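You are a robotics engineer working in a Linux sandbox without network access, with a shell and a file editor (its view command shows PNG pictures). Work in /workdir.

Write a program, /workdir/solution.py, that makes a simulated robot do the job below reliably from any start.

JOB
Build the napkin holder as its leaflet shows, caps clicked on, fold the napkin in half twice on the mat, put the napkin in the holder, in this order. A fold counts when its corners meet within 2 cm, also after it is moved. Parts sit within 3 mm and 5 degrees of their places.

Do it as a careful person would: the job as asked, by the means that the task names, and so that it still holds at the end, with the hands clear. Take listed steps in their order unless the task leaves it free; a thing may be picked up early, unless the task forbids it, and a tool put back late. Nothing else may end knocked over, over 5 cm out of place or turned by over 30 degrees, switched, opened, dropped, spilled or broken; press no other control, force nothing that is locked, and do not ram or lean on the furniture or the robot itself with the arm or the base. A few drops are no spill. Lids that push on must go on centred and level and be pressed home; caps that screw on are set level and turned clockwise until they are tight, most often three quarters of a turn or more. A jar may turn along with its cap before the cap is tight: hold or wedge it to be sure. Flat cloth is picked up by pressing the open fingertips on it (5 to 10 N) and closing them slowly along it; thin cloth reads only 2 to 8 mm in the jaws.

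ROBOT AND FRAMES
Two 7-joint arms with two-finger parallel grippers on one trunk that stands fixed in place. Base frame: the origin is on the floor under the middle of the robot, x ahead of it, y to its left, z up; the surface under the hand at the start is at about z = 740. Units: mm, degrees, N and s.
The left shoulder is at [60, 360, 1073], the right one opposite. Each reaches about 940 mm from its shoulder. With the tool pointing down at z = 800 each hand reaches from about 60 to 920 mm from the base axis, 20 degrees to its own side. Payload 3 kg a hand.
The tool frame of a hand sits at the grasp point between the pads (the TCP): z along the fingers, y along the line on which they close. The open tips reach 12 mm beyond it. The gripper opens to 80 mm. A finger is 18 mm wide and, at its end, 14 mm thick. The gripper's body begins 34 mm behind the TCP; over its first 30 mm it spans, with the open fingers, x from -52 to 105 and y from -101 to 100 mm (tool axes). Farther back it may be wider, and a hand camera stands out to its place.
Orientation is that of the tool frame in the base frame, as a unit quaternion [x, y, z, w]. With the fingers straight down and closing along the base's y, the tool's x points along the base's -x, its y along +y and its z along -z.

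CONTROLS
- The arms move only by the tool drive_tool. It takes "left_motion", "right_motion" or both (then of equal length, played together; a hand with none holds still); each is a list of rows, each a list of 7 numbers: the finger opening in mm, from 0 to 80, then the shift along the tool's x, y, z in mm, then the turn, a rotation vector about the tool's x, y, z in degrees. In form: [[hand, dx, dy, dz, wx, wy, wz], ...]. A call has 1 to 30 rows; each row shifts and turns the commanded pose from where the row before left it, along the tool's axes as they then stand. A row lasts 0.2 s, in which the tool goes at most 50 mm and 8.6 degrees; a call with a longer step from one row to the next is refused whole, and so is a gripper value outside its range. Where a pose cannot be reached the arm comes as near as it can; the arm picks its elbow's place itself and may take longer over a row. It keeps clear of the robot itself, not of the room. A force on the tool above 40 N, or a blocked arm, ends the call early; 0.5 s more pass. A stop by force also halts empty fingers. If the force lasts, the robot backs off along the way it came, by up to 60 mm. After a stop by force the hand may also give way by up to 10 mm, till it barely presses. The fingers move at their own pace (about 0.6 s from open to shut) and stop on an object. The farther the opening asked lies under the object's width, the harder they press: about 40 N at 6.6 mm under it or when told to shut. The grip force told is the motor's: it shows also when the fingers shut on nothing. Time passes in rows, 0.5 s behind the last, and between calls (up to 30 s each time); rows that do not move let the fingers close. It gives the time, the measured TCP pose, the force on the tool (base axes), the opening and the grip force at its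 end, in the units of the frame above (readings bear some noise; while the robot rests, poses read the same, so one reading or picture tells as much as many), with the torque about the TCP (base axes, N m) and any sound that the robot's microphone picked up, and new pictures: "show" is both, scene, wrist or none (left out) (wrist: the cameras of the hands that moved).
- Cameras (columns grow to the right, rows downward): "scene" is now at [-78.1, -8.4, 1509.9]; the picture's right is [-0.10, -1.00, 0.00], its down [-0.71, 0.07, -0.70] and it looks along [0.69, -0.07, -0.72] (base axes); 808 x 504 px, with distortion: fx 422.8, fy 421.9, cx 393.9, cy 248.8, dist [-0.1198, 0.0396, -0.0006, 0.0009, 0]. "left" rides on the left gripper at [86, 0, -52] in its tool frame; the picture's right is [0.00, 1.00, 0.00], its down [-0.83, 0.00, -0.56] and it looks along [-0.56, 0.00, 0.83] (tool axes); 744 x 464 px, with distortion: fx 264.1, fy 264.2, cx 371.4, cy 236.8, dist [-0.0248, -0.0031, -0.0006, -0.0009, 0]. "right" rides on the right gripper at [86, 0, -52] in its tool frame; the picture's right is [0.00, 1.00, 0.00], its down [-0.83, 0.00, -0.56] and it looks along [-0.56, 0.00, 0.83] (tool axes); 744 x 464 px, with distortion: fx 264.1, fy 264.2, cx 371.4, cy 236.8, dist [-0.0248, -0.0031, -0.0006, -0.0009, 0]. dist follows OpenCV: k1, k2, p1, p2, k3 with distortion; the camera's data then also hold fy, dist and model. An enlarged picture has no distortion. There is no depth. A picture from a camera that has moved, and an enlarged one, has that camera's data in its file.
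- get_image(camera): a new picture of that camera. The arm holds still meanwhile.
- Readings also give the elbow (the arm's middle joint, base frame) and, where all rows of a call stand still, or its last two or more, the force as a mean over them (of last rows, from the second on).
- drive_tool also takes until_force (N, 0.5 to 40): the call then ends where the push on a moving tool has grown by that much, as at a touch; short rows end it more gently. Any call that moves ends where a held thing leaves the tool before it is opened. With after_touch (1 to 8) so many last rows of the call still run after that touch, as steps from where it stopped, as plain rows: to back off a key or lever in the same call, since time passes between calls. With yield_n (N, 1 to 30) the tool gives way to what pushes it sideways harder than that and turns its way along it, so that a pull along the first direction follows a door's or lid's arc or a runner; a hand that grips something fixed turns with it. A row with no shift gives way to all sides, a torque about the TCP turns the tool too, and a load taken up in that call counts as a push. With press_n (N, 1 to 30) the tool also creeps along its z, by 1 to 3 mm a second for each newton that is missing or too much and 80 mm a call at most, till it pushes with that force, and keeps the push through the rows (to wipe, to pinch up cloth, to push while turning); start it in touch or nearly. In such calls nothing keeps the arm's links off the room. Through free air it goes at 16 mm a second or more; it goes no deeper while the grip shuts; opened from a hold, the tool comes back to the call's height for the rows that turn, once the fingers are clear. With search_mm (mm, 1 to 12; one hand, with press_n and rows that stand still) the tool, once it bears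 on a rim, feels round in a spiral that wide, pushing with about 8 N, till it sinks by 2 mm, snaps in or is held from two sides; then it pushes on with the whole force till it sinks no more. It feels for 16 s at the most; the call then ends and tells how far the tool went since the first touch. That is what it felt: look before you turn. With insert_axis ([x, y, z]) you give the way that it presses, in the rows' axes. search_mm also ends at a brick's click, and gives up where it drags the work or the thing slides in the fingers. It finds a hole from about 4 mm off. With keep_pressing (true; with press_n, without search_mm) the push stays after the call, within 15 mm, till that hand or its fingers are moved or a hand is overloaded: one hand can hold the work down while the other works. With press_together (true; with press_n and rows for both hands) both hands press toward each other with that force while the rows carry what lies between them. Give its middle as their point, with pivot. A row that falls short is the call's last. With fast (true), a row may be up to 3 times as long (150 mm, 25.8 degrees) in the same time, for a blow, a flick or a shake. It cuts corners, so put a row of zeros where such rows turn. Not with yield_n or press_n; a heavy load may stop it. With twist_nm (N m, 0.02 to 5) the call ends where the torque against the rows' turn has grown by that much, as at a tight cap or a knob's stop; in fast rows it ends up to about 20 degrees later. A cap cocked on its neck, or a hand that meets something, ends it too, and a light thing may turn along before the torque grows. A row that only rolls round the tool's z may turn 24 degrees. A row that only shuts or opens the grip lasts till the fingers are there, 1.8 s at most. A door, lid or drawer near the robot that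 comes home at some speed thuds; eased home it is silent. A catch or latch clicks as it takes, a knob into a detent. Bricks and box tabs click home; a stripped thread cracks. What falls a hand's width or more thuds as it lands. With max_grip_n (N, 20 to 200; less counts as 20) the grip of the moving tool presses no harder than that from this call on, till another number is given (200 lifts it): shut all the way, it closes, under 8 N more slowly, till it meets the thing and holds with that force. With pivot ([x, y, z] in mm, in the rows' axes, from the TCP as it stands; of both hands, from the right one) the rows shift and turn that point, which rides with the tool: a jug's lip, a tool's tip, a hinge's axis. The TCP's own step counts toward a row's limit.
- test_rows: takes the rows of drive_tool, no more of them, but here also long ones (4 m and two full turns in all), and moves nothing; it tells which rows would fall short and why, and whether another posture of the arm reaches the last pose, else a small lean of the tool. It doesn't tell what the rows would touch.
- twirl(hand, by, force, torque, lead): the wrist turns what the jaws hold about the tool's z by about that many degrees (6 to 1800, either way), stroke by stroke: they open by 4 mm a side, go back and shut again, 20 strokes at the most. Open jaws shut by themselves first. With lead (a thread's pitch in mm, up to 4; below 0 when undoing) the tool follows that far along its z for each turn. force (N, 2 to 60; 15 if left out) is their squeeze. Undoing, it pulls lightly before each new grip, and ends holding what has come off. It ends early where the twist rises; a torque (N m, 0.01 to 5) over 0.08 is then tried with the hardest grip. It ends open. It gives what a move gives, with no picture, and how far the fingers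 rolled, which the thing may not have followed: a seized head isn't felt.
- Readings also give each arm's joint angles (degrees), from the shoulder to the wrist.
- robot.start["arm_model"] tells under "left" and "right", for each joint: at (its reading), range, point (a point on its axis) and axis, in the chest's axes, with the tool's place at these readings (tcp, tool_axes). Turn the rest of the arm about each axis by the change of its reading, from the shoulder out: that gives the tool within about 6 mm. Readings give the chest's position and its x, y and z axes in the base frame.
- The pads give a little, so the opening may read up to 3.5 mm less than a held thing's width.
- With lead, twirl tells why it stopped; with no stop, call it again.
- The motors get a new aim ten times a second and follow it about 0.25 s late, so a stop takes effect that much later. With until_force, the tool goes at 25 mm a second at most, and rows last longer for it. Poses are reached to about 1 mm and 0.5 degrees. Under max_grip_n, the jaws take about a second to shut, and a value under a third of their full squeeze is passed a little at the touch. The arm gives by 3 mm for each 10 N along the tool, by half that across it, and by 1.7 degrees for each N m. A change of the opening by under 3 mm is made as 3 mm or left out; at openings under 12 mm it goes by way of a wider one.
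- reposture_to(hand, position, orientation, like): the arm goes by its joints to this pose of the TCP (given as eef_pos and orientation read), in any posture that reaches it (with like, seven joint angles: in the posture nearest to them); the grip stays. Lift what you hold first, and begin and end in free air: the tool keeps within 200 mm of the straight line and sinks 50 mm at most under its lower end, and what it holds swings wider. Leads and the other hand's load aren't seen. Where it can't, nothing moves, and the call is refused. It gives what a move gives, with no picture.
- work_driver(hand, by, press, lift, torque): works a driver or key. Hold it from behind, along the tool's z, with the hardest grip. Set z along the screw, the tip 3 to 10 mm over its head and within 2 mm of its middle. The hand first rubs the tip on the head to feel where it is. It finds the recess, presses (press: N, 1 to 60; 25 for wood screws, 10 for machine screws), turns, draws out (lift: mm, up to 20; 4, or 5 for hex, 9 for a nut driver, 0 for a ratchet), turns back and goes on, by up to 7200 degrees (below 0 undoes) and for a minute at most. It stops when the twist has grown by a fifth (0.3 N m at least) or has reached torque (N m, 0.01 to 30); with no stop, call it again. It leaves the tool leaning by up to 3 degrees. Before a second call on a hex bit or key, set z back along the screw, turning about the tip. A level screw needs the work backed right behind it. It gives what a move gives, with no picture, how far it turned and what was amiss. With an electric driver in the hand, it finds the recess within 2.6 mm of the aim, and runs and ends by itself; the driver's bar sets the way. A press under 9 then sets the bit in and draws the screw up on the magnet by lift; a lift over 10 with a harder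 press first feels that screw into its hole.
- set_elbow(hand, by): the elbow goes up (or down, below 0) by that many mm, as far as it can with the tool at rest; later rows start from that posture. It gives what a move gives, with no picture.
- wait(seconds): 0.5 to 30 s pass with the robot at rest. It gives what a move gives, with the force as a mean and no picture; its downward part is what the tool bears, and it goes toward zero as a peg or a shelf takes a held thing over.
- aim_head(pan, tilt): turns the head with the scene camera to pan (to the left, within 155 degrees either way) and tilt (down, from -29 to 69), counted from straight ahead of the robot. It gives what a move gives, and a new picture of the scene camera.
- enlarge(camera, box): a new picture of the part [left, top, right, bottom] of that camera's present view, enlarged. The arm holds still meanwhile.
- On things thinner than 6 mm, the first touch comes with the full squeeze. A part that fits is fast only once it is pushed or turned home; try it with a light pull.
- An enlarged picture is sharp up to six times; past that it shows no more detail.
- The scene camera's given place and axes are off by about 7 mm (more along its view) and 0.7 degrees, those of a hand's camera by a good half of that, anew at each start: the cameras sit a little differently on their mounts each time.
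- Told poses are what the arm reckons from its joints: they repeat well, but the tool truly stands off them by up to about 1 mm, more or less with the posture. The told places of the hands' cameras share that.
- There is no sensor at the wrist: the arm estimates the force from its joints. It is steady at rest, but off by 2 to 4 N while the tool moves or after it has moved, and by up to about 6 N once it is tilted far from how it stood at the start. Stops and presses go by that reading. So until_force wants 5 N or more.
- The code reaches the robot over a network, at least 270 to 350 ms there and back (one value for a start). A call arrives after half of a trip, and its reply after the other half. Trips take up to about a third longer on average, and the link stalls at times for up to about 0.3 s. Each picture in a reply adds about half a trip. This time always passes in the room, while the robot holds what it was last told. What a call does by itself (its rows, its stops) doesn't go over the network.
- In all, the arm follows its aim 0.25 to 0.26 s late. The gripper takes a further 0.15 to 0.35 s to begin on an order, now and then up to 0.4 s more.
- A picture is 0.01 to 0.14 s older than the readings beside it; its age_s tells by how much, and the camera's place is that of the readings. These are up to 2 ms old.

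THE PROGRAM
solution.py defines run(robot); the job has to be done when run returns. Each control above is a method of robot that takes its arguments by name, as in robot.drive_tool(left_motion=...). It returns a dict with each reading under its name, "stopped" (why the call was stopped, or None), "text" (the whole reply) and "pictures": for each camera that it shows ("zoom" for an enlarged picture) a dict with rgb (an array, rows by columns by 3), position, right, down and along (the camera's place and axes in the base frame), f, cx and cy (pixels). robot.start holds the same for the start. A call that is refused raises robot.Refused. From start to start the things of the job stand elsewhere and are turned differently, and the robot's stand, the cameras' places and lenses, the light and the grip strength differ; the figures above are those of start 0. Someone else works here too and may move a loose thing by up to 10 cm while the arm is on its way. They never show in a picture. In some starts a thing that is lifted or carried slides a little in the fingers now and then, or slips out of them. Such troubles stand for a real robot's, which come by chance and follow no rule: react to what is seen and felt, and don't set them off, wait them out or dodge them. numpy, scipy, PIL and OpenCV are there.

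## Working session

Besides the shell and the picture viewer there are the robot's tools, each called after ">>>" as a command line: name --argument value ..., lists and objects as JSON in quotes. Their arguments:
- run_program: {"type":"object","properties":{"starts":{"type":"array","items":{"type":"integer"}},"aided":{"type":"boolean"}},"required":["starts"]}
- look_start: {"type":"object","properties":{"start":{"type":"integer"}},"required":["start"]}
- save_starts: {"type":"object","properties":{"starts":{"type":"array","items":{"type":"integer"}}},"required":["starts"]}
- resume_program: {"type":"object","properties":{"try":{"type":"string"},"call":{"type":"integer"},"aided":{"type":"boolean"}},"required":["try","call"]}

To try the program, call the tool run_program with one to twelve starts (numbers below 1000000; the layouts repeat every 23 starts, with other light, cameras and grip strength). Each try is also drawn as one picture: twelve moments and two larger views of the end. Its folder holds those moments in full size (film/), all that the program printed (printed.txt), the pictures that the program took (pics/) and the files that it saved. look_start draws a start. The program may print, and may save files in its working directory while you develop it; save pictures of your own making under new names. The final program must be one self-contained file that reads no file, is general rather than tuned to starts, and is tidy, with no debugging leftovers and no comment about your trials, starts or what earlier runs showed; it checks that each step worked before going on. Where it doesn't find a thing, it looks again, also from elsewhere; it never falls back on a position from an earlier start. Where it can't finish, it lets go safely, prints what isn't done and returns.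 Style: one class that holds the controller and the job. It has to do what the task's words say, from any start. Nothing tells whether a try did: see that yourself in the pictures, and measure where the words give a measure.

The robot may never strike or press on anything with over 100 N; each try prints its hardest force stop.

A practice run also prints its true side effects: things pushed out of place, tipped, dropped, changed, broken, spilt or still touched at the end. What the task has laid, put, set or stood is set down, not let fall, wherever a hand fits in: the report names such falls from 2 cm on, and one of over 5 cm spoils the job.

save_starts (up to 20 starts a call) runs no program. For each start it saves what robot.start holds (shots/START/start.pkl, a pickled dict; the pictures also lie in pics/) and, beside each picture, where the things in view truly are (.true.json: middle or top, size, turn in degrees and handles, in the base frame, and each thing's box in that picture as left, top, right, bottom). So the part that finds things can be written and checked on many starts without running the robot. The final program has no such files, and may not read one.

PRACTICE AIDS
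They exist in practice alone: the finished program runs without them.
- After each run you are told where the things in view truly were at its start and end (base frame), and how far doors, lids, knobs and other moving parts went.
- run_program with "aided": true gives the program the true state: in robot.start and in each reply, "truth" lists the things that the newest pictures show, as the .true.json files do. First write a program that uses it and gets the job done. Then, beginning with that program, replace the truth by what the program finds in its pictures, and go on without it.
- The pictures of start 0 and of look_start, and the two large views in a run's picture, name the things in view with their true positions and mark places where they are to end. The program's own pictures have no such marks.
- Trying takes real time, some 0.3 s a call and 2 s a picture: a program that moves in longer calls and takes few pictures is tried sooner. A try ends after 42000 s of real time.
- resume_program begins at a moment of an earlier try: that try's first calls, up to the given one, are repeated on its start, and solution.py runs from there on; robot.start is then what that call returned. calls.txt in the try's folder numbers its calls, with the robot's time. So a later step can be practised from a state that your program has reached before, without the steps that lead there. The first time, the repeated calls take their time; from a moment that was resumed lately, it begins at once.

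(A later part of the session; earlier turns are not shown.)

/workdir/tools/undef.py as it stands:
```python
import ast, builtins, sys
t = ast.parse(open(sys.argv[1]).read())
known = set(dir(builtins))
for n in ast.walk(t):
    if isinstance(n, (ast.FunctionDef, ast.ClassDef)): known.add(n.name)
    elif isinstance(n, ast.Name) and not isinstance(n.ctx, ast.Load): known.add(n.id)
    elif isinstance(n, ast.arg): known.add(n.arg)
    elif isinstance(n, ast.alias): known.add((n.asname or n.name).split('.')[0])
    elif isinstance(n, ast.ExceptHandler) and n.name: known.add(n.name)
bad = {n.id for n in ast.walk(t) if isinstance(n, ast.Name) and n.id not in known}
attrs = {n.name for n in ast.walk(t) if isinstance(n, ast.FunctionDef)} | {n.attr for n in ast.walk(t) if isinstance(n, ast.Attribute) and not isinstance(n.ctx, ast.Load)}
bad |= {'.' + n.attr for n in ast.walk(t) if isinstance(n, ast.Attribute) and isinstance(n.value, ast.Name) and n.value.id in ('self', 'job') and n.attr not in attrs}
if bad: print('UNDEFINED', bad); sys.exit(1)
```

>>> run_program --starts '[1010,1011,1012,1013,1016,1017,1018,1019]' --aided true

```text
start 1010: the program ran to its end; ended at 985 s after 448 calls; force stops 0; side effects: none; picture: runs/278_start1010/film.png
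truly, at the start (base frame, mm): holder middle [543.0, -66.0, 768.0], turned 1.0 degrees; snowflake panel middle [558.0, -259.0, 764.0], turned 3.0 degrees; lettered panel middle [560.0, -295.0, 764.0], turned 3.0 degrees; snowflake panel middle [561.0, -331.0, 764.0], turned 3.0 degrees; lettered panel middle [563.0, -367.0, 764.0], turned 3.0 degrees; snow cap middle [708.0, -292.0, 750.0], turned -33.0 degrees; snow cap middle [763.0, -139.0, 750.0], turned 83.0 degrees; snow cap middle [693.0, -234.0, 750.0], turned -83.0 degrees; snow cap middle [739.0, -215.0, 750.0], turned 70.0 degrees; napkin middle [691.0, 334.0, 741.0], its own corners [[564.0, 533.0, 741.0], [490.0, 208.0, 741.0], [820.0, 140.0, 741.0], [889.0, 451.0, 741.0]], 98% lying open; mat top [710.0, 260.0, 740.0], turned 90.0 degrees; holder top [543.0, -66.0, 748.0], turned -179.0 degrees; panel rest middle [560.0, -313.0, 748.0], turned -87.0 degrees; long snowflake arm middle [585.0, -472.0, 746.0], turned -3.0 degrees; long snowflake arm middle [585.0, -538.0, 746.0], turned 1.0 degrees; long snowflake arm middle [735.0, -472.0, 746.0], turned 3.0 degrees
truly, at the end (base frame, mm): holder middle [543.0, -67.0, 768.0], turned 1.0 degrees; snowflake panel middle [359.0, -425.0, 760.0], turned 90.0 degrees; lettered panel middle [544.0, -65.0, 768.0], turned -33.0 degrees; snowflake panel middle [360.0, -65.0, 760.0], turned 90.0 degrees; lettered panel middle [651.0, -364.0, 764.0], turned 3.0 degrees; snow cap middle [780.0, -284.0, 750.0], turned -26.0 degrees; snow cap middle [763.0, -139.0, 750.0], turned 83.0 degrees; snow cap middle [699.0, -228.0, 750.0], turned -72.0 degrees; snow cap middle [739.0, -215.0, 750.0], turned 70.0 degrees; napkin middle [691.0, 334.0, 741.0], its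 own corners [[564.0, 533.0, 741.0], [490.0, 208.0, 741.0], [820.0, 140.0, 741.0], [889.0, 451.0, 741.0]], 98% lying open; long snowflake arm middle [585.0, -670.0, 746.0], turned 3.0 degrees; long snowflake arm middle [585.0, -604.0, 746.0], turned -2.0 degrees; long snowflake arm middle [585.0, -538.0, 746.0], turned 1.0 degrees; long snowflake arm middle [585.0, -472.0, 746.0], turned -3.0 degrees; long snowflake arm middle [735.0, -670.0, 746.0], turned -1.0 degrees; long snowflake arm middle [735.0, -604.0, 746.0], turned 2.0 degrees

LIFT #29; stray@65 z762 t77/92 e5; freed; stray@109 z759 t90/89 e0; freed; stray@151 z759 t90/89 e1; freed; stray@193 z759 t90/89 e1; freed; stray@235 z759 t90/89 e1; freed; stray@277 z759 t90/89 e1; freed; stray@319 z759 t90/89 e1; freed; stray@363 z759 t90/89 e1; row 7 (left hand): held thing left tool; com; stray@415 z751 t90/89 e0; row 4 (right hand): held thing left tool; co; a step failed again and again; calls 448 time 984;

start 1011: the program ran to its end; ended at 1198 s after 516 calls; force stops 0; side effects: none; picture: runs/278_start1011/film.png
truly, at the start (base frame, mm): holder middle [552.0, 15.0, 768.0], turned -90.0 degrees; snowflake panel middle [624.0, -185.0, 764.0], turned 7.0 degrees; lettered panel middle [628.0, -221.0, 764.0], turned 7.0 degrees; snowflake panel middle [633.0, -256.0, 764.0], turned 7.0 degrees; lettered panel middle [637.0, -292.0, 764.0], turned 7.0 degrees; snow cap middle [754.0, 8.0, 750.0], turned -136.0 degrees; snow cap middle [736.0, -58.0, 750.0], turned 61.0 degrees; snow cap middle [788.0, -140.0, 750.0], turned -112.0 degrees; snow cap middle [807.0, -231.0, 750.0], turned 27.0 degrees; napkin middle [719.0, 405.0, 741.0], its own corners [[491.0, 471.0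, 741.0], [652.0, 180.0, 741.0], [943.0, 346.0, 741.0], [791.0, 624.0, 741.0]], 98% lying open; mat top [710.0, 360.0, 740.0], turned 90.0 degrees; holder top [552.0, 15.0, 748.0], turned 90.0 degrees; panel rest middle [630.0, -238.0, 748.0], turned -83.0 degrees; long snowflake arm middle [585.0, -372.0, 746.0], turned -3.0 degrees; long snowflake arm middle [585.0, -438.0, 746.0], turned 1.0 degrees; long snowflake arm middle [735.0, -372.0, 746.0], turned 3.0 degrees
truly, at the end (base frame, mm): holder middle [547.0, 18.0, 768.0], turned -90.0 degrees; snowflake panel middle [549.0, -92.0, 768.0], turned 0.0 degrees; lettered panel middle [657.0, 19.0, 768.0], turned 90.0 degrees; snowflake panel middle [547.0, 128.0, 768.0], turned -180.0 degrees; lettered panel middle [437.0, 17.0, 768.0], turned -90.0 degrees; snow cap middle [754.0, 8.0, 750.0], turned -136.0 degrees; snow cap middle [736.0, -58.0, 750.0], turned 61.0 degrees; snow cap middle [788.0, -140.0, 750.0], turned -112.0 degrees; snow cap middle [807.0, -231.0, 750.0], turned 27.0 degrees; napkin middle [719.0, 405.0, 741.0], its own corners [[491.0, 471.0, 741.0], [652.0, 180.0, 741.0], [943.0, 346.0, 741.0], [791.0, 624.0, 741.0]], 98% lying open; holder top [547.0, 18.0, 748.0], turned 90.0 degrees; long snowflake arm middle [585.0, -570.0, 746.0], turned 3.0 degrees; long snowflake arm middle [585.0, -504.0, 746.0], turned -2.0 degrees; long snowflake arm middle [585.0, -438.0, 746.0], turned 1.0 degrees; long snowflake arm middle [735.0, -570.0, 746.0], turned -1.0 degrees; long snowflake arm middle [735.0, -504.0, 746.0], turned 2.0 degrees

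LIFT #30; stray@66 z743 t90/89 e1; row 7 (right hand): force on tool changed by; stray@104 z743 t90/89 e0; row 7 (right hand): force on tool changed by; stray@142 z743 t90/89 e0; OK; 
LIFT #194; blue panel isn't where it was; no blue panel is found within reach; OK; 
CARRY #351; freed; OK; row 1 (left hand): held thing left tool; com; stray@444 z768 t0/0 e0; OK; 
CARRY #475; OK; OK; ALL IN; calls 516 time 1197;

start 1012: the program ran to its end; ended at 761 s after 357 calls; force stops 0; side effects: none; picture: runs/278_start1012/film.png
truly, at the start (base frame, mm): holder middle [559.0, -224.0, 768.0], turned -90.0 degrees; snowflake panel middle [542.0, -397.0, 764.0], turned -5.0 degrees; lettered panel middle [539.0, -433.0, 764.0], turned -5.0 degrees; snowflake panel middle [536.0, -469.0, 764.0], turned -5.0 degrees; lettered panel middle [533.0, -505.0, 764.0], turned -5.0 degrees; snow cap middle [799.0, -342.0, 750.0], turned -120.0 degrees; snow cap middle [808.0, -161.0, 750.0], turned -72.0 degrees; snow cap middle [744.0, -293.0, 750.0], turned -70.0 degrees; snow cap middle [723.0, -125.0, 750.0], turned 54.0 degrees; napkin middle [725.0, 181.0, 741.0], its own corners [[540.0, 328.0, 741.0], [576.0, -4.0, 741.0], [910.0, 40.0, 741.0], [874.0, 356.0, 741.0]], 98% lying open; mat top [710.0, 110.0, 740.0], turned 90.0 degrees; holder top [559.0, -224.0, 748.0], turned 90.0 degrees; panel rest middle [538.0, -451.0, 748.0], turned -95.0 degrees
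truly, at the end (base frame, mm): holder middle [555.0, -230.0, 768.0], turned -90.0 degrees; snowflake panel middle [555.0, -340.0, 768.0], turned 0.0 degrees; lettered panel middle [445.0, -230.0, 768.0], turned -90.0 degrees; snowflake panel middle [555.0, -119.0, 768.0], turned 0.0 degrees; lettered panel middle [666.0, -229.0, 768.0], turned -90.0 degrees; snow cap middle [799.0, -342.0, 750.0], turned -120.0 degrees; snow cap middle [808.0, -161.0, 750.0], turned -72.0 degrees; snow cap middle [744.0, -293.0, 750.0], turned -70.0 degrees; snow cap middle [723.0, -125.0, 750.0], turned 54.0 degrees; napkin middle [725.0, 181.0, 741.0], its own corners [[540.0, 328.0, 741.0], [576.0, -4.0, 741.0], [910.0, 40.0, 741.0], [874.0, 356.0, 741.0]], 98% lying open; holder top [555.0, -230.0, 748.0], turned 90.0 degrees; long snowflake arm middle [585.0, -688.0, 746.0], turned 1.0 degrees; long snowflake arm middle [585.0, -754.0, 746.0], turned -2.0 degrees; long snowflake arm middle [585.0, -622.0, 746.0], turned -3.0 degrees; long snowflake arm middle [585.0, -820.0, 746.0], turned 3.0 degrees; long snowflake arm middle [735.0, -688.0, 746.0], turned -2.0 degrees

CARRY #28; stray@63 z770 t93/93 e0; OK; 
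CARRY #112; stray@154 z757 t90/89 e0; OK; 
CARRY #205; white panel isn't where it was; stray@252 z760 t0/0 e0; OK; row 5 (right hand): held thing left tool; co; 
CARRY #291; stray@327 z787 t11/11 e0; OK; ALL IN; calls 357 time 761;

start 1013: the program ran to its end; ended at 1775 s after 695 calls; force stops 0; side effects: none; picture: runs/278_start1013/film.png
truly, at the start (base frame, mm): holder middle [623.0, 6.0, 768.0], turned -85.0 degrees; snowflake panel middle [591.0, -191.0, 764.0], turned -7.0 degrees; lettered panel middle [587.0, -227.0, 764.0], turned -7.0 degrees; snowflake panel middle [582.0, -263.0, 764.0], turned -7.0 degrees; lettered panel middle [578.0, -298.0, 764.0], turned -7.0 degrees; snow cap middle [791.0, -140.0, 750.0], turned -171.0 degrees; snow cap middle [801.0, 12.0, 750.0], turned -178.0 degrees; snow cap middle [788.0, -35.0, 750.0], turned -100.0 degrees; snow cap middle [792.0, -245.0, 750.0], turned 100.0 degrees; napkin middle [692.0, 366.0, 741.0], its own corners [[490.0, 489.0, 741.0], [566.0, 165.0, 741.0], [892.0, 248.0, 741.0], [818.0, 559.0, 741.0]], 98% lying open; mat top [710.0, 360.0, 740.0], turned 90.0 degrees; holder top [623.0, 6.0, 748.0], turned 95.0 degrees; panel rest middle [585.0, -245.0, 748.0], turned -97.0 degrees; long snowflake arm middle [585.0, -372.0, 746.0], turned -3.0 degrees; long snowflake arm middle [735.0, -372.0, 746.0], turned 3.0 degrees; long snowflake arm middle [585.0, -438.0, 746.0], turned 1.0 degrees
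truly, at the end (base frame, mm): holder middle [623.0, 6.0, 768.0], turned -85.0 degrees; snowflake panel middle [591.0, -192.0, 764.0], turned -6.0 degrees; lettered panel middle [587.0, -228.0, 764.0], turned -7.0 degrees; snowflake panel middle [583.0, -263.0, 764.0], turned -7.0 degrees; lettered panel middle [571.0, -251.0, 776.0], turned -6.0 degrees; snow cap middle [791.0, -140.0, 750.0], turned -171.0 degrees; snow cap middle [801.0, 12.0, 750.0], turned -178.0 degrees; snow cap middle [788.0, -35.0, 750.0], turned -100.0 degrees; snow cap middle [792.0, -245.0, 750.0], turned 100.0 degrees; napkin middle [692.0, 366.0, 741.0], its own corners [[490.0, 489.0, 741.0], [566.0, 165.0, 741.0], [892.0, 248.0, 741.0], [818.0, 559.0, 741.0]], 98% lying open; mat top [710.0, 360.0, 740.0], turned 90.0 degrees; holder top [623.0, 6.0, 748.0], turned 95.0 degrees; long snowflake arm middle [585.0, -570.0, 746.0], turned 3.0 degrees; long snowflake arm middle [585.0, -504.0, 746.0], turned -2.0 degrees; long snowflake arm middle [585.0, -438.0, 746.0], turned 1.0 degrees; long snowflake arm middle [735.0, -570.0, 746.0], turned -1.0 degrees

CARRY #30; hands can't get at panel; row 3 (right hand): force on tool changed by; row 3 (right hand): force on tool changed by; row 6 (right hand): force on tool changed by; row 6 (right hand): force on tool changed by; row 5 (right hand): force on tool changed by; row 6 (right hand): force on tool changed by; row 6 (right hand): force on tool changed by; row 3 (right hand): force on tool changed by; a step failed again and again; calls 695 time 1775;

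start 1016: the program ran to its end; ended at 687 s after 321 calls; force stops 1, the hardest at 40 N; side effects: none; picture: runs/278_start1016/film.png
truly, at the start (base frame, mm): holder middle [528.0, -69.0, 768.0], turned -97.0 degrees; snowflake panel middle [598.0, -237.0, 764.0], turned -1.0 degrees; lettered panel middle [597.0, -273.0, 764.0], turned -1.0 degrees; snowflake panel middle [597.0, -309.0, 764.0], turned -1.0 degrees; lettered panel middle [596.0, -345.0, 764.0], turned -1.0 degrees; snow cap middle [792.0, 12.0, 750.0], turned 35.0 degrees; snow cap middle [771.0, -329.0, 750.0], turned -46.0 degrees; snow cap middle [730.0, 7.0, 750.0], turned 44.0 degrees; snow cap middle [717.0, -163.0, 750.0], turned -54.0 degrees; napkin middle [737.0, 259.0, 741.0], its own corners [[557.0, 412.0, 741.0], [582.0, 80.0, 741.0], [917.0, 112.0, 741.0], [892.0, 430.0, 741.0]], 97% lying open; mat top [710.0, 260.0, 740.0], turned 90.0 degrees; holder top [528.0, -69.0, 748.0], turned 83.0 degrees; panel rest middle [597.0, -291.0, 748.0], turned -91.0 degrees; long snowflake arm middle [585.0, -472.0, 746.0], turned -3.0 degrees; long snowflake arm middle [585.0, -538.0, 746.0], turned 1.0 degrees; long snowflake arm middle [735.0, -472.0, 746.0], turned 3.0 degrees
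truly, at the end (base frame, mm): holder middle [523.0, -73.0, 768.0], turned -97.0 degrees; snowflake panel middle [536.0, 37.0, 768.0], turned 174.0 degrees; lettered panel middle [414.0, -60.0, 768.0], turned 83.0 degrees; snowflake panel middle [511.0, -182.0, 768.0], turned -7.0 degrees; lettered panel middle [633.0, -86.0, 768.0], turned 83.0 degrees; snow cap middle [792.0, 12.0, 750.0], turned 35.0 degrees; snow cap middle [771.0, -329.0, 750.0], turned -46.0 degrees; snow cap middle [730.0, 7.0, 750.0], turned 44.0 degrees; snow cap middle [717.0, -163.0, 750.0], turned -54.0 degrees; napkin middle [737.0, 259.0, 741.0], its own corners [[557.0, 412.0, 741.0], [582.0, 80.0, 741.0], [917.0, 112.0, 741.0], [892.0, 430.0, 741.0]], 97% lying open; long snowflake arm middle [585.0, -670.0, 746.0], turned 3.0 degrees; long snowflake arm middle [585.0, -604.0, 746.0], turned -2.0 degrees; long snowflake arm middle [585.0, -538.0, 746.0], turned 1.0 degrees; long snowflake arm middle [585.0, -472.0, 746.0], turned -3.0 degrees; long snowflake arm middle [735.0, -670.0, 746.0], turned -1.0 degrees; long snowflake arm middle [735.0, -604.0, 746.0], turned 2.0 degrees

LIFT #29; OK; 
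CARRY #80; stray@122 z768 t0/0 e0; OK; 
CARRY #151; OK; 
CARRY #202; stray@238 z759 t102/78 e0; fallen panel is askew in fingers; stray@279 z759 t90/89 e1; OK; ALL IN; calls 321 time 687;

start 1017: the program ran to its end; ended at 988 s after 466 calls; force stops 0; side effects: none; picture: runs/278_start1017/film.png
truly, at the start (base frame, mm): holder middle [647.0, -97.0, 768.0], turned -84.0 degrees; snowflake panel middle [649.0, -291.0, 764.0], turned -9.0 degrees; lettered panel middle [643.0, -326.0, 764.0], turned -9.0 degrees; snowflake panel middle [638.0, -362.0, 764.0], turned -9.0 degrees; lettered panel middle [632.0, -397.0, 764.0], turned -9.0 degrees; snow cap middle [814.0, -25.0, 750.0], turned -109.0 degrees; snow cap middle [816.0, 42.0, 750.0], turned -106.0 degrees; snow cap middle [813.0, -125.0, 750.0], turned -93.0 degrees; snow cap middle [798.0, -357.0, 750.0], turned 149.0 degrees; napkin middle [652.0, 277.0, 741.0], its own corners [[497.0, 456.0, 741.0], [472.0, 123.0, 741.0], [808.0, 105.0, 741.0], [831.0, 424.0, 741.0]], 98% lying open; mat top [710.0, 260.0, 740.0], turned 90.0 degrees; holder top [647.0, -97.0, 748.0], turned 96.0 degrees; panel rest middle [640.0, -344.0, 748.0], turned -99.0 degrees; long snowflake arm middle [585.0, -472.0, 746.0], turned -3.0 degrees; long snowflake arm middle [735.0, -472.0, 746.0], turned 3.0 degrees; long snowflake arm middle [585.0, -538.0, 746.0], turned 1.0 degrees
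truly, at the end (base frame, mm): holder middle [641.0, -109.0, 768.0], turned -84.0 degrees; snowflake panel middle [640.0, -255.0, 743.0], turned 5.0 degrees; lettered panel middle [750.0, -97.0, 768.0], turned 96.0 degrees; snowflake panel middle [653.0, -218.0, 768.0], turned 6.0 degrees; lettered panel middle [531.0, -121.0, 768.0], turned 96.0 degrees; snow cap middle [814.0, -25.0, 750.0], turned -109.0 degrees; snow cap middle [816.0, 42.0, 750.0], turned -106.0 degrees; snow cap middle [813.0, -125.0, 750.0], turned -93.0 degrees; snow cap middle [798.0, -357.0, 750.0], turned 149.0 degrees; napkin middle [652.0, 277.0, 741.0], its own corners [[497.0, 456.0, 741.0], [472.0, 123.0, 741.0], [808.0, 105.0, 741.0], [831.0, 424.0, 741.0]], 98% lying open; holder top [641.0, -109.0, 748.0], turned 96.0 degrees; long snowflake arm middle [585.0, -670.0, 746.0], turned 3.0 degrees; long snowflake arm middle [585.0, -604.0, 746.0], turned -2.0 degrees; long snowflake arm middle [585.0, -538.0, 746.0], turned 1.0 degrees; long snowflake arm middle [585.0, -472.0, 746.0], turned -3.0 degrees; long snowflake arm middle [735.0, -670.0, 746.0], turned -1.0 degrees

CARRY #30; stray@66 z768 t0/0 e1; OK; 
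CARRY #93; stray@135 z749 t85/85 e0; OK; OK; 
CARRY #203; row 5 (right hand): force on tool changed by; OK; 
LIFT #266; hands can't get at panel; stray@317 z757 t35/35 e2; freed; stray@359 z743 t90/88 e2; hands can't get at panel; stray@394 z743 t90/88 e2; hands can't get at panel; stray@429 z743 t90/88 e2; hands can't get at panel; stray@464 z743 t90/88 e2; hands can't get at panel; a step failed again and again; calls 466 time 988;

start 1018: the program ran to its end; ended at 881 s after 414 calls; force stops 0; side effects: none; picture: runs/278_start1018/film.png
truly, at the start (base frame, mm): holder middle [620.0, -95.0, 768.0], turned -79.0 degrees; snowflake panel middle [640.0, -294.0, 764.0], turned 8.0 degrees; lettered panel middle [645.0, -330.0, 764.0], turned 8.0 degrees; snowflake panel middle [650.0, -365.0, 764.0], turned 8.0 degrees; lettered panel middle [655.0, -401.0, 764.0], turned 8.0 degrees; snow cap middle [802.0, 19.0, 750.0], turned 141.0 degrees; snow cap middle [805.0, -55.0, 750.0], turned -75.0 degrees; snow cap middle [803.0, -266.0, 750.0], turned 5.0 degrees; snow cap middle [802.0, -130.0, 750.0], turned -2.0 degrees; napkin middle [712.0, 324.0, 741.0], its own corners [[501.0, 430.0, 741.0], [603.0, 114.0, 741.0], [921.0, 223.0, 741.0], [823.0, 526.0, 741.0]], 98% lying open; mat top [710.0, 260.0, 740.0], turned 90.0 degrees; holder top [620.0, -95.0, 748.0], turned 101.0 degrees; panel rest middle [647.0, -347.0, 748.0], turned -82.0 degrees; long snowflake arm middle [585.0, -472.0, 746.0], turned -3.0 degrees; long snowflake arm middle [735.0, -472.0, 746.0], turned 3.0 degrees; long snowflake arm middle [585.0, -538.0, 746.0], turned 1.0 degrees
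truly, at the end (base frame, mm): holder middle [618.0, -97.0, 768.0], turned -79.0 degrees; snowflake panel middle [360.0, -97.0, 760.0], turned 90.0 degrees; lettered panel middle [510.0, -118.0, 768.0], turned -79.0 degrees; snowflake panel middle [650.0, -363.0, 764.0], turned 7.0 degrees; lettered panel middle [693.0, -247.0, 743.0], turned 12.0 degrees; snow cap middle [802.0, 19.0, 750.0], turned 141.0 degrees; snow cap middle [805.0, -55.0, 750.0], turned -75.0 degrees; snow cap middle [803.0, -266.0, 750.0], turned 5.0 degrees; snow cap middle [802.0, -130.0, 750.0], turned -2.0 degrees; napkin middle [712.0, 324.0, 741.0], its own corners [[501.0, 430.0, 741.0], [603.0, 114.0, 741.0], [921.0, 223.0, 741.0], [823.0, 526.0, 741.0]], 98% lying open; holder top [618.0, -97.0, 748.0], turned 101.0 degrees; long snowflake arm middle [585.0, -670.0, 746.0], turned 3.0 degrees; long snowflake arm middle [585.0, -604.0, 746.0], turned -2.0 degrees; long snowflake arm middle [585.0, -538.0, 746.0], turned 1.0 degrees; long snowflake arm middle [585.0, -472.0, 746.0], turned -3.0 degrees; long snowflake arm middle [735.0, -670.0, 746.0], turned -1.0 degrees

CARRY #30; stray@66 z743 t90/89 e1; OK; 
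CARRY #117; stray@158 z743 t90/90 e0; freed; stray@207 z743 t90/89 e0; hands can't get at panel; stray@248 z743 t90/89 e0; hands can't get at panel; stray@289 z743 t90/89 e0; hands can't get at panel; stray@330 z743 t90/89 e0; hands can't get at panel; stray@371 z743 t90/89 e0; hands can't get at panel; stray@412 z743 t90/89 e0; hands can't get at panel; a step failed again and again; calls 414 time 881;

start 1019: the program ran to its end; ended at 924 s after 440 calls; force stops 0; side effects: none; picture: runs/278_start1019/film.png
truly, at the start (base frame, mm): holder middle [559.0, -68.0, 768.0], turned -177.0 degrees; snowflake panel middle [578.0, -291.0, 764.0], turned -8.0 degrees; lettered panel middle [573.0, -326.0, 764.0], turned -8.0 degrees; snowflake panel middle [568.0, -362.0, 764.0], turned -8.0 degrees; lettered panel middle [563.0, -398.0, 764.0], turned -8.0 degrees; snow cap middle [795.0, -31.0, 750.0], turned -82.0 degrees; snow cap middle [732.0, -7.0, 750.0], turned 103.0 degrees; snow cap middle [762.0, 37.0, 750.0], turned -117.0 degrees; snow cap middle [811.0, 37.0, 750.0], turned -51.0 degrees; napkin middle [687.0, 305.0, 741.0], its own corners [[485.0, 429.0, 741.0], [561.0, 105.0, 741.0], [887.0, 187.0, 741.0], [814.0, 498.0, 741.0]], 98% lying open; mat top [710.0, 260.0, 740.0], turned 90.0 degrees; holder top [559.0, -68.0, 748.0], turned 3.0 degrees; panel rest middle [571.0, -344.0, 748.0], turned -98.0 degrees; long snowflake arm middle [585.0, -472.0, 746.0], turned -3.0 degrees; long snowflake arm middle [735.0, -472.0, 746.0], turned 3.0 degrees; long snowflake arm middle [585.0, -538.0, 746.0], turned 1.0 degrees
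truly, at the end (base frame, mm): holder middle [554.0, -73.0, 768.0], turned -177.0 degrees; snowflake panel middle [664.0, -66.0, 768.0], turned 93.0 degrees; lettered panel middle [560.0, -183.0, 768.0], turned 3.0 degrees; snowflake panel middle [444.0, -80.0, 768.0], turned -87.0 degrees; lettered panel middle [547.0, 37.0, 768.0], turned -177.0 degrees; snow cap middle [795.0, -31.0, 750.0], turned -82.0 degrees; snow cap middle [732.0, -7.0, 750.0], turned 103.0 degrees; snow cap middle [762.0, 37.0, 750.0], turned -117.0 degrees; snow cap middle [811.0, 37.0, 750.0], turned -51.0 degrees; napkin middle [687.0, 305.0, 741.0], its own corners [[485.0, 429.0, 741.0], [561.0, 105.0, 741.0], [887.0, 187.0, 741.0], [814.0, 498.0, 741.0]], 98% lying open; mat top [710.0, 260.0, 740.0], turned 90.0 degrees; holder top [554.0, -73.0, 748.0], turned 3.0 degrees; long snowflake arm middle [585.0, -670.0, 746.0], turned 3.0 degrees; long snowflake arm middle [585.0, -604.0, 746.0], turned -2.0 degrees; long snowflake arm middle [585.0, -538.0, 746.0], turned 1.0 degrees; long snowflake arm middle [585.0, -472.0, 746.0], turned -3.0 degrees

LIFT #29; OK; blue panel isn't where it was; stray@95 z776 t0/0 e0; 
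LIFT #113; stray@155 z768 t0/0 e0; OK; 
CARRY #182; stray@218 z743 t90/89 e1; row 8 (right hand): held thing left tool; co; stray@259 z743 t90/89 e1; freed; stray@303 z743 t90/89 e0; OK; stray@376 z764 t0/0 e0; 
CARRY #384; stray@420 z760 t0/0 e0; OK; ALL IN; calls 440 time 924;
```

```bash
cd /workdir && ls && wc -l src/*.py && cat mk.sh dev.sh && ls runs | tail -20
```

```text
__pycache__
dev
dev.sh
fallback1.py
fallback2.py
fallback3.py
mk.sh
pics
runs
shots
solution.py
src
src_bak_ctx_a
src_bak_ctx_b
src_bak_ctx_c
src_bak_ctx_d
src_bak_ctx_e
src_bak_ctx_f
src_old1
src_old2
start0
tools
v
    39 src/00_head.py
   127 src/10_geo.py
    91 src/20_cam.py
   262 src/25_models.py
   262 src/27_find.py
   139 src/28_arm.py
   453 src/30_job.py
   433 src/32_build.py
   376 src/34_napkin.py
    25 src/39_run.py
  2207 total
#!/bin/bash
cat "$@" > /workdir/solution.py
#!/bin/bash
cd /workdir; cat src/*.py dev/spy.py "$@" > solution.py; python tools/undef.py solution.py
273_start537
274_start537
275_start537
276_start537
277_start1010
277_start1011
277_start1012
277_start1013
277_start1014
277_start1015
277_start1016
277_start1017
278_start1010
278_start1011
278_start1012
278_start1013
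278_start1016
278_start1017
278_start1018
278_start1019
```

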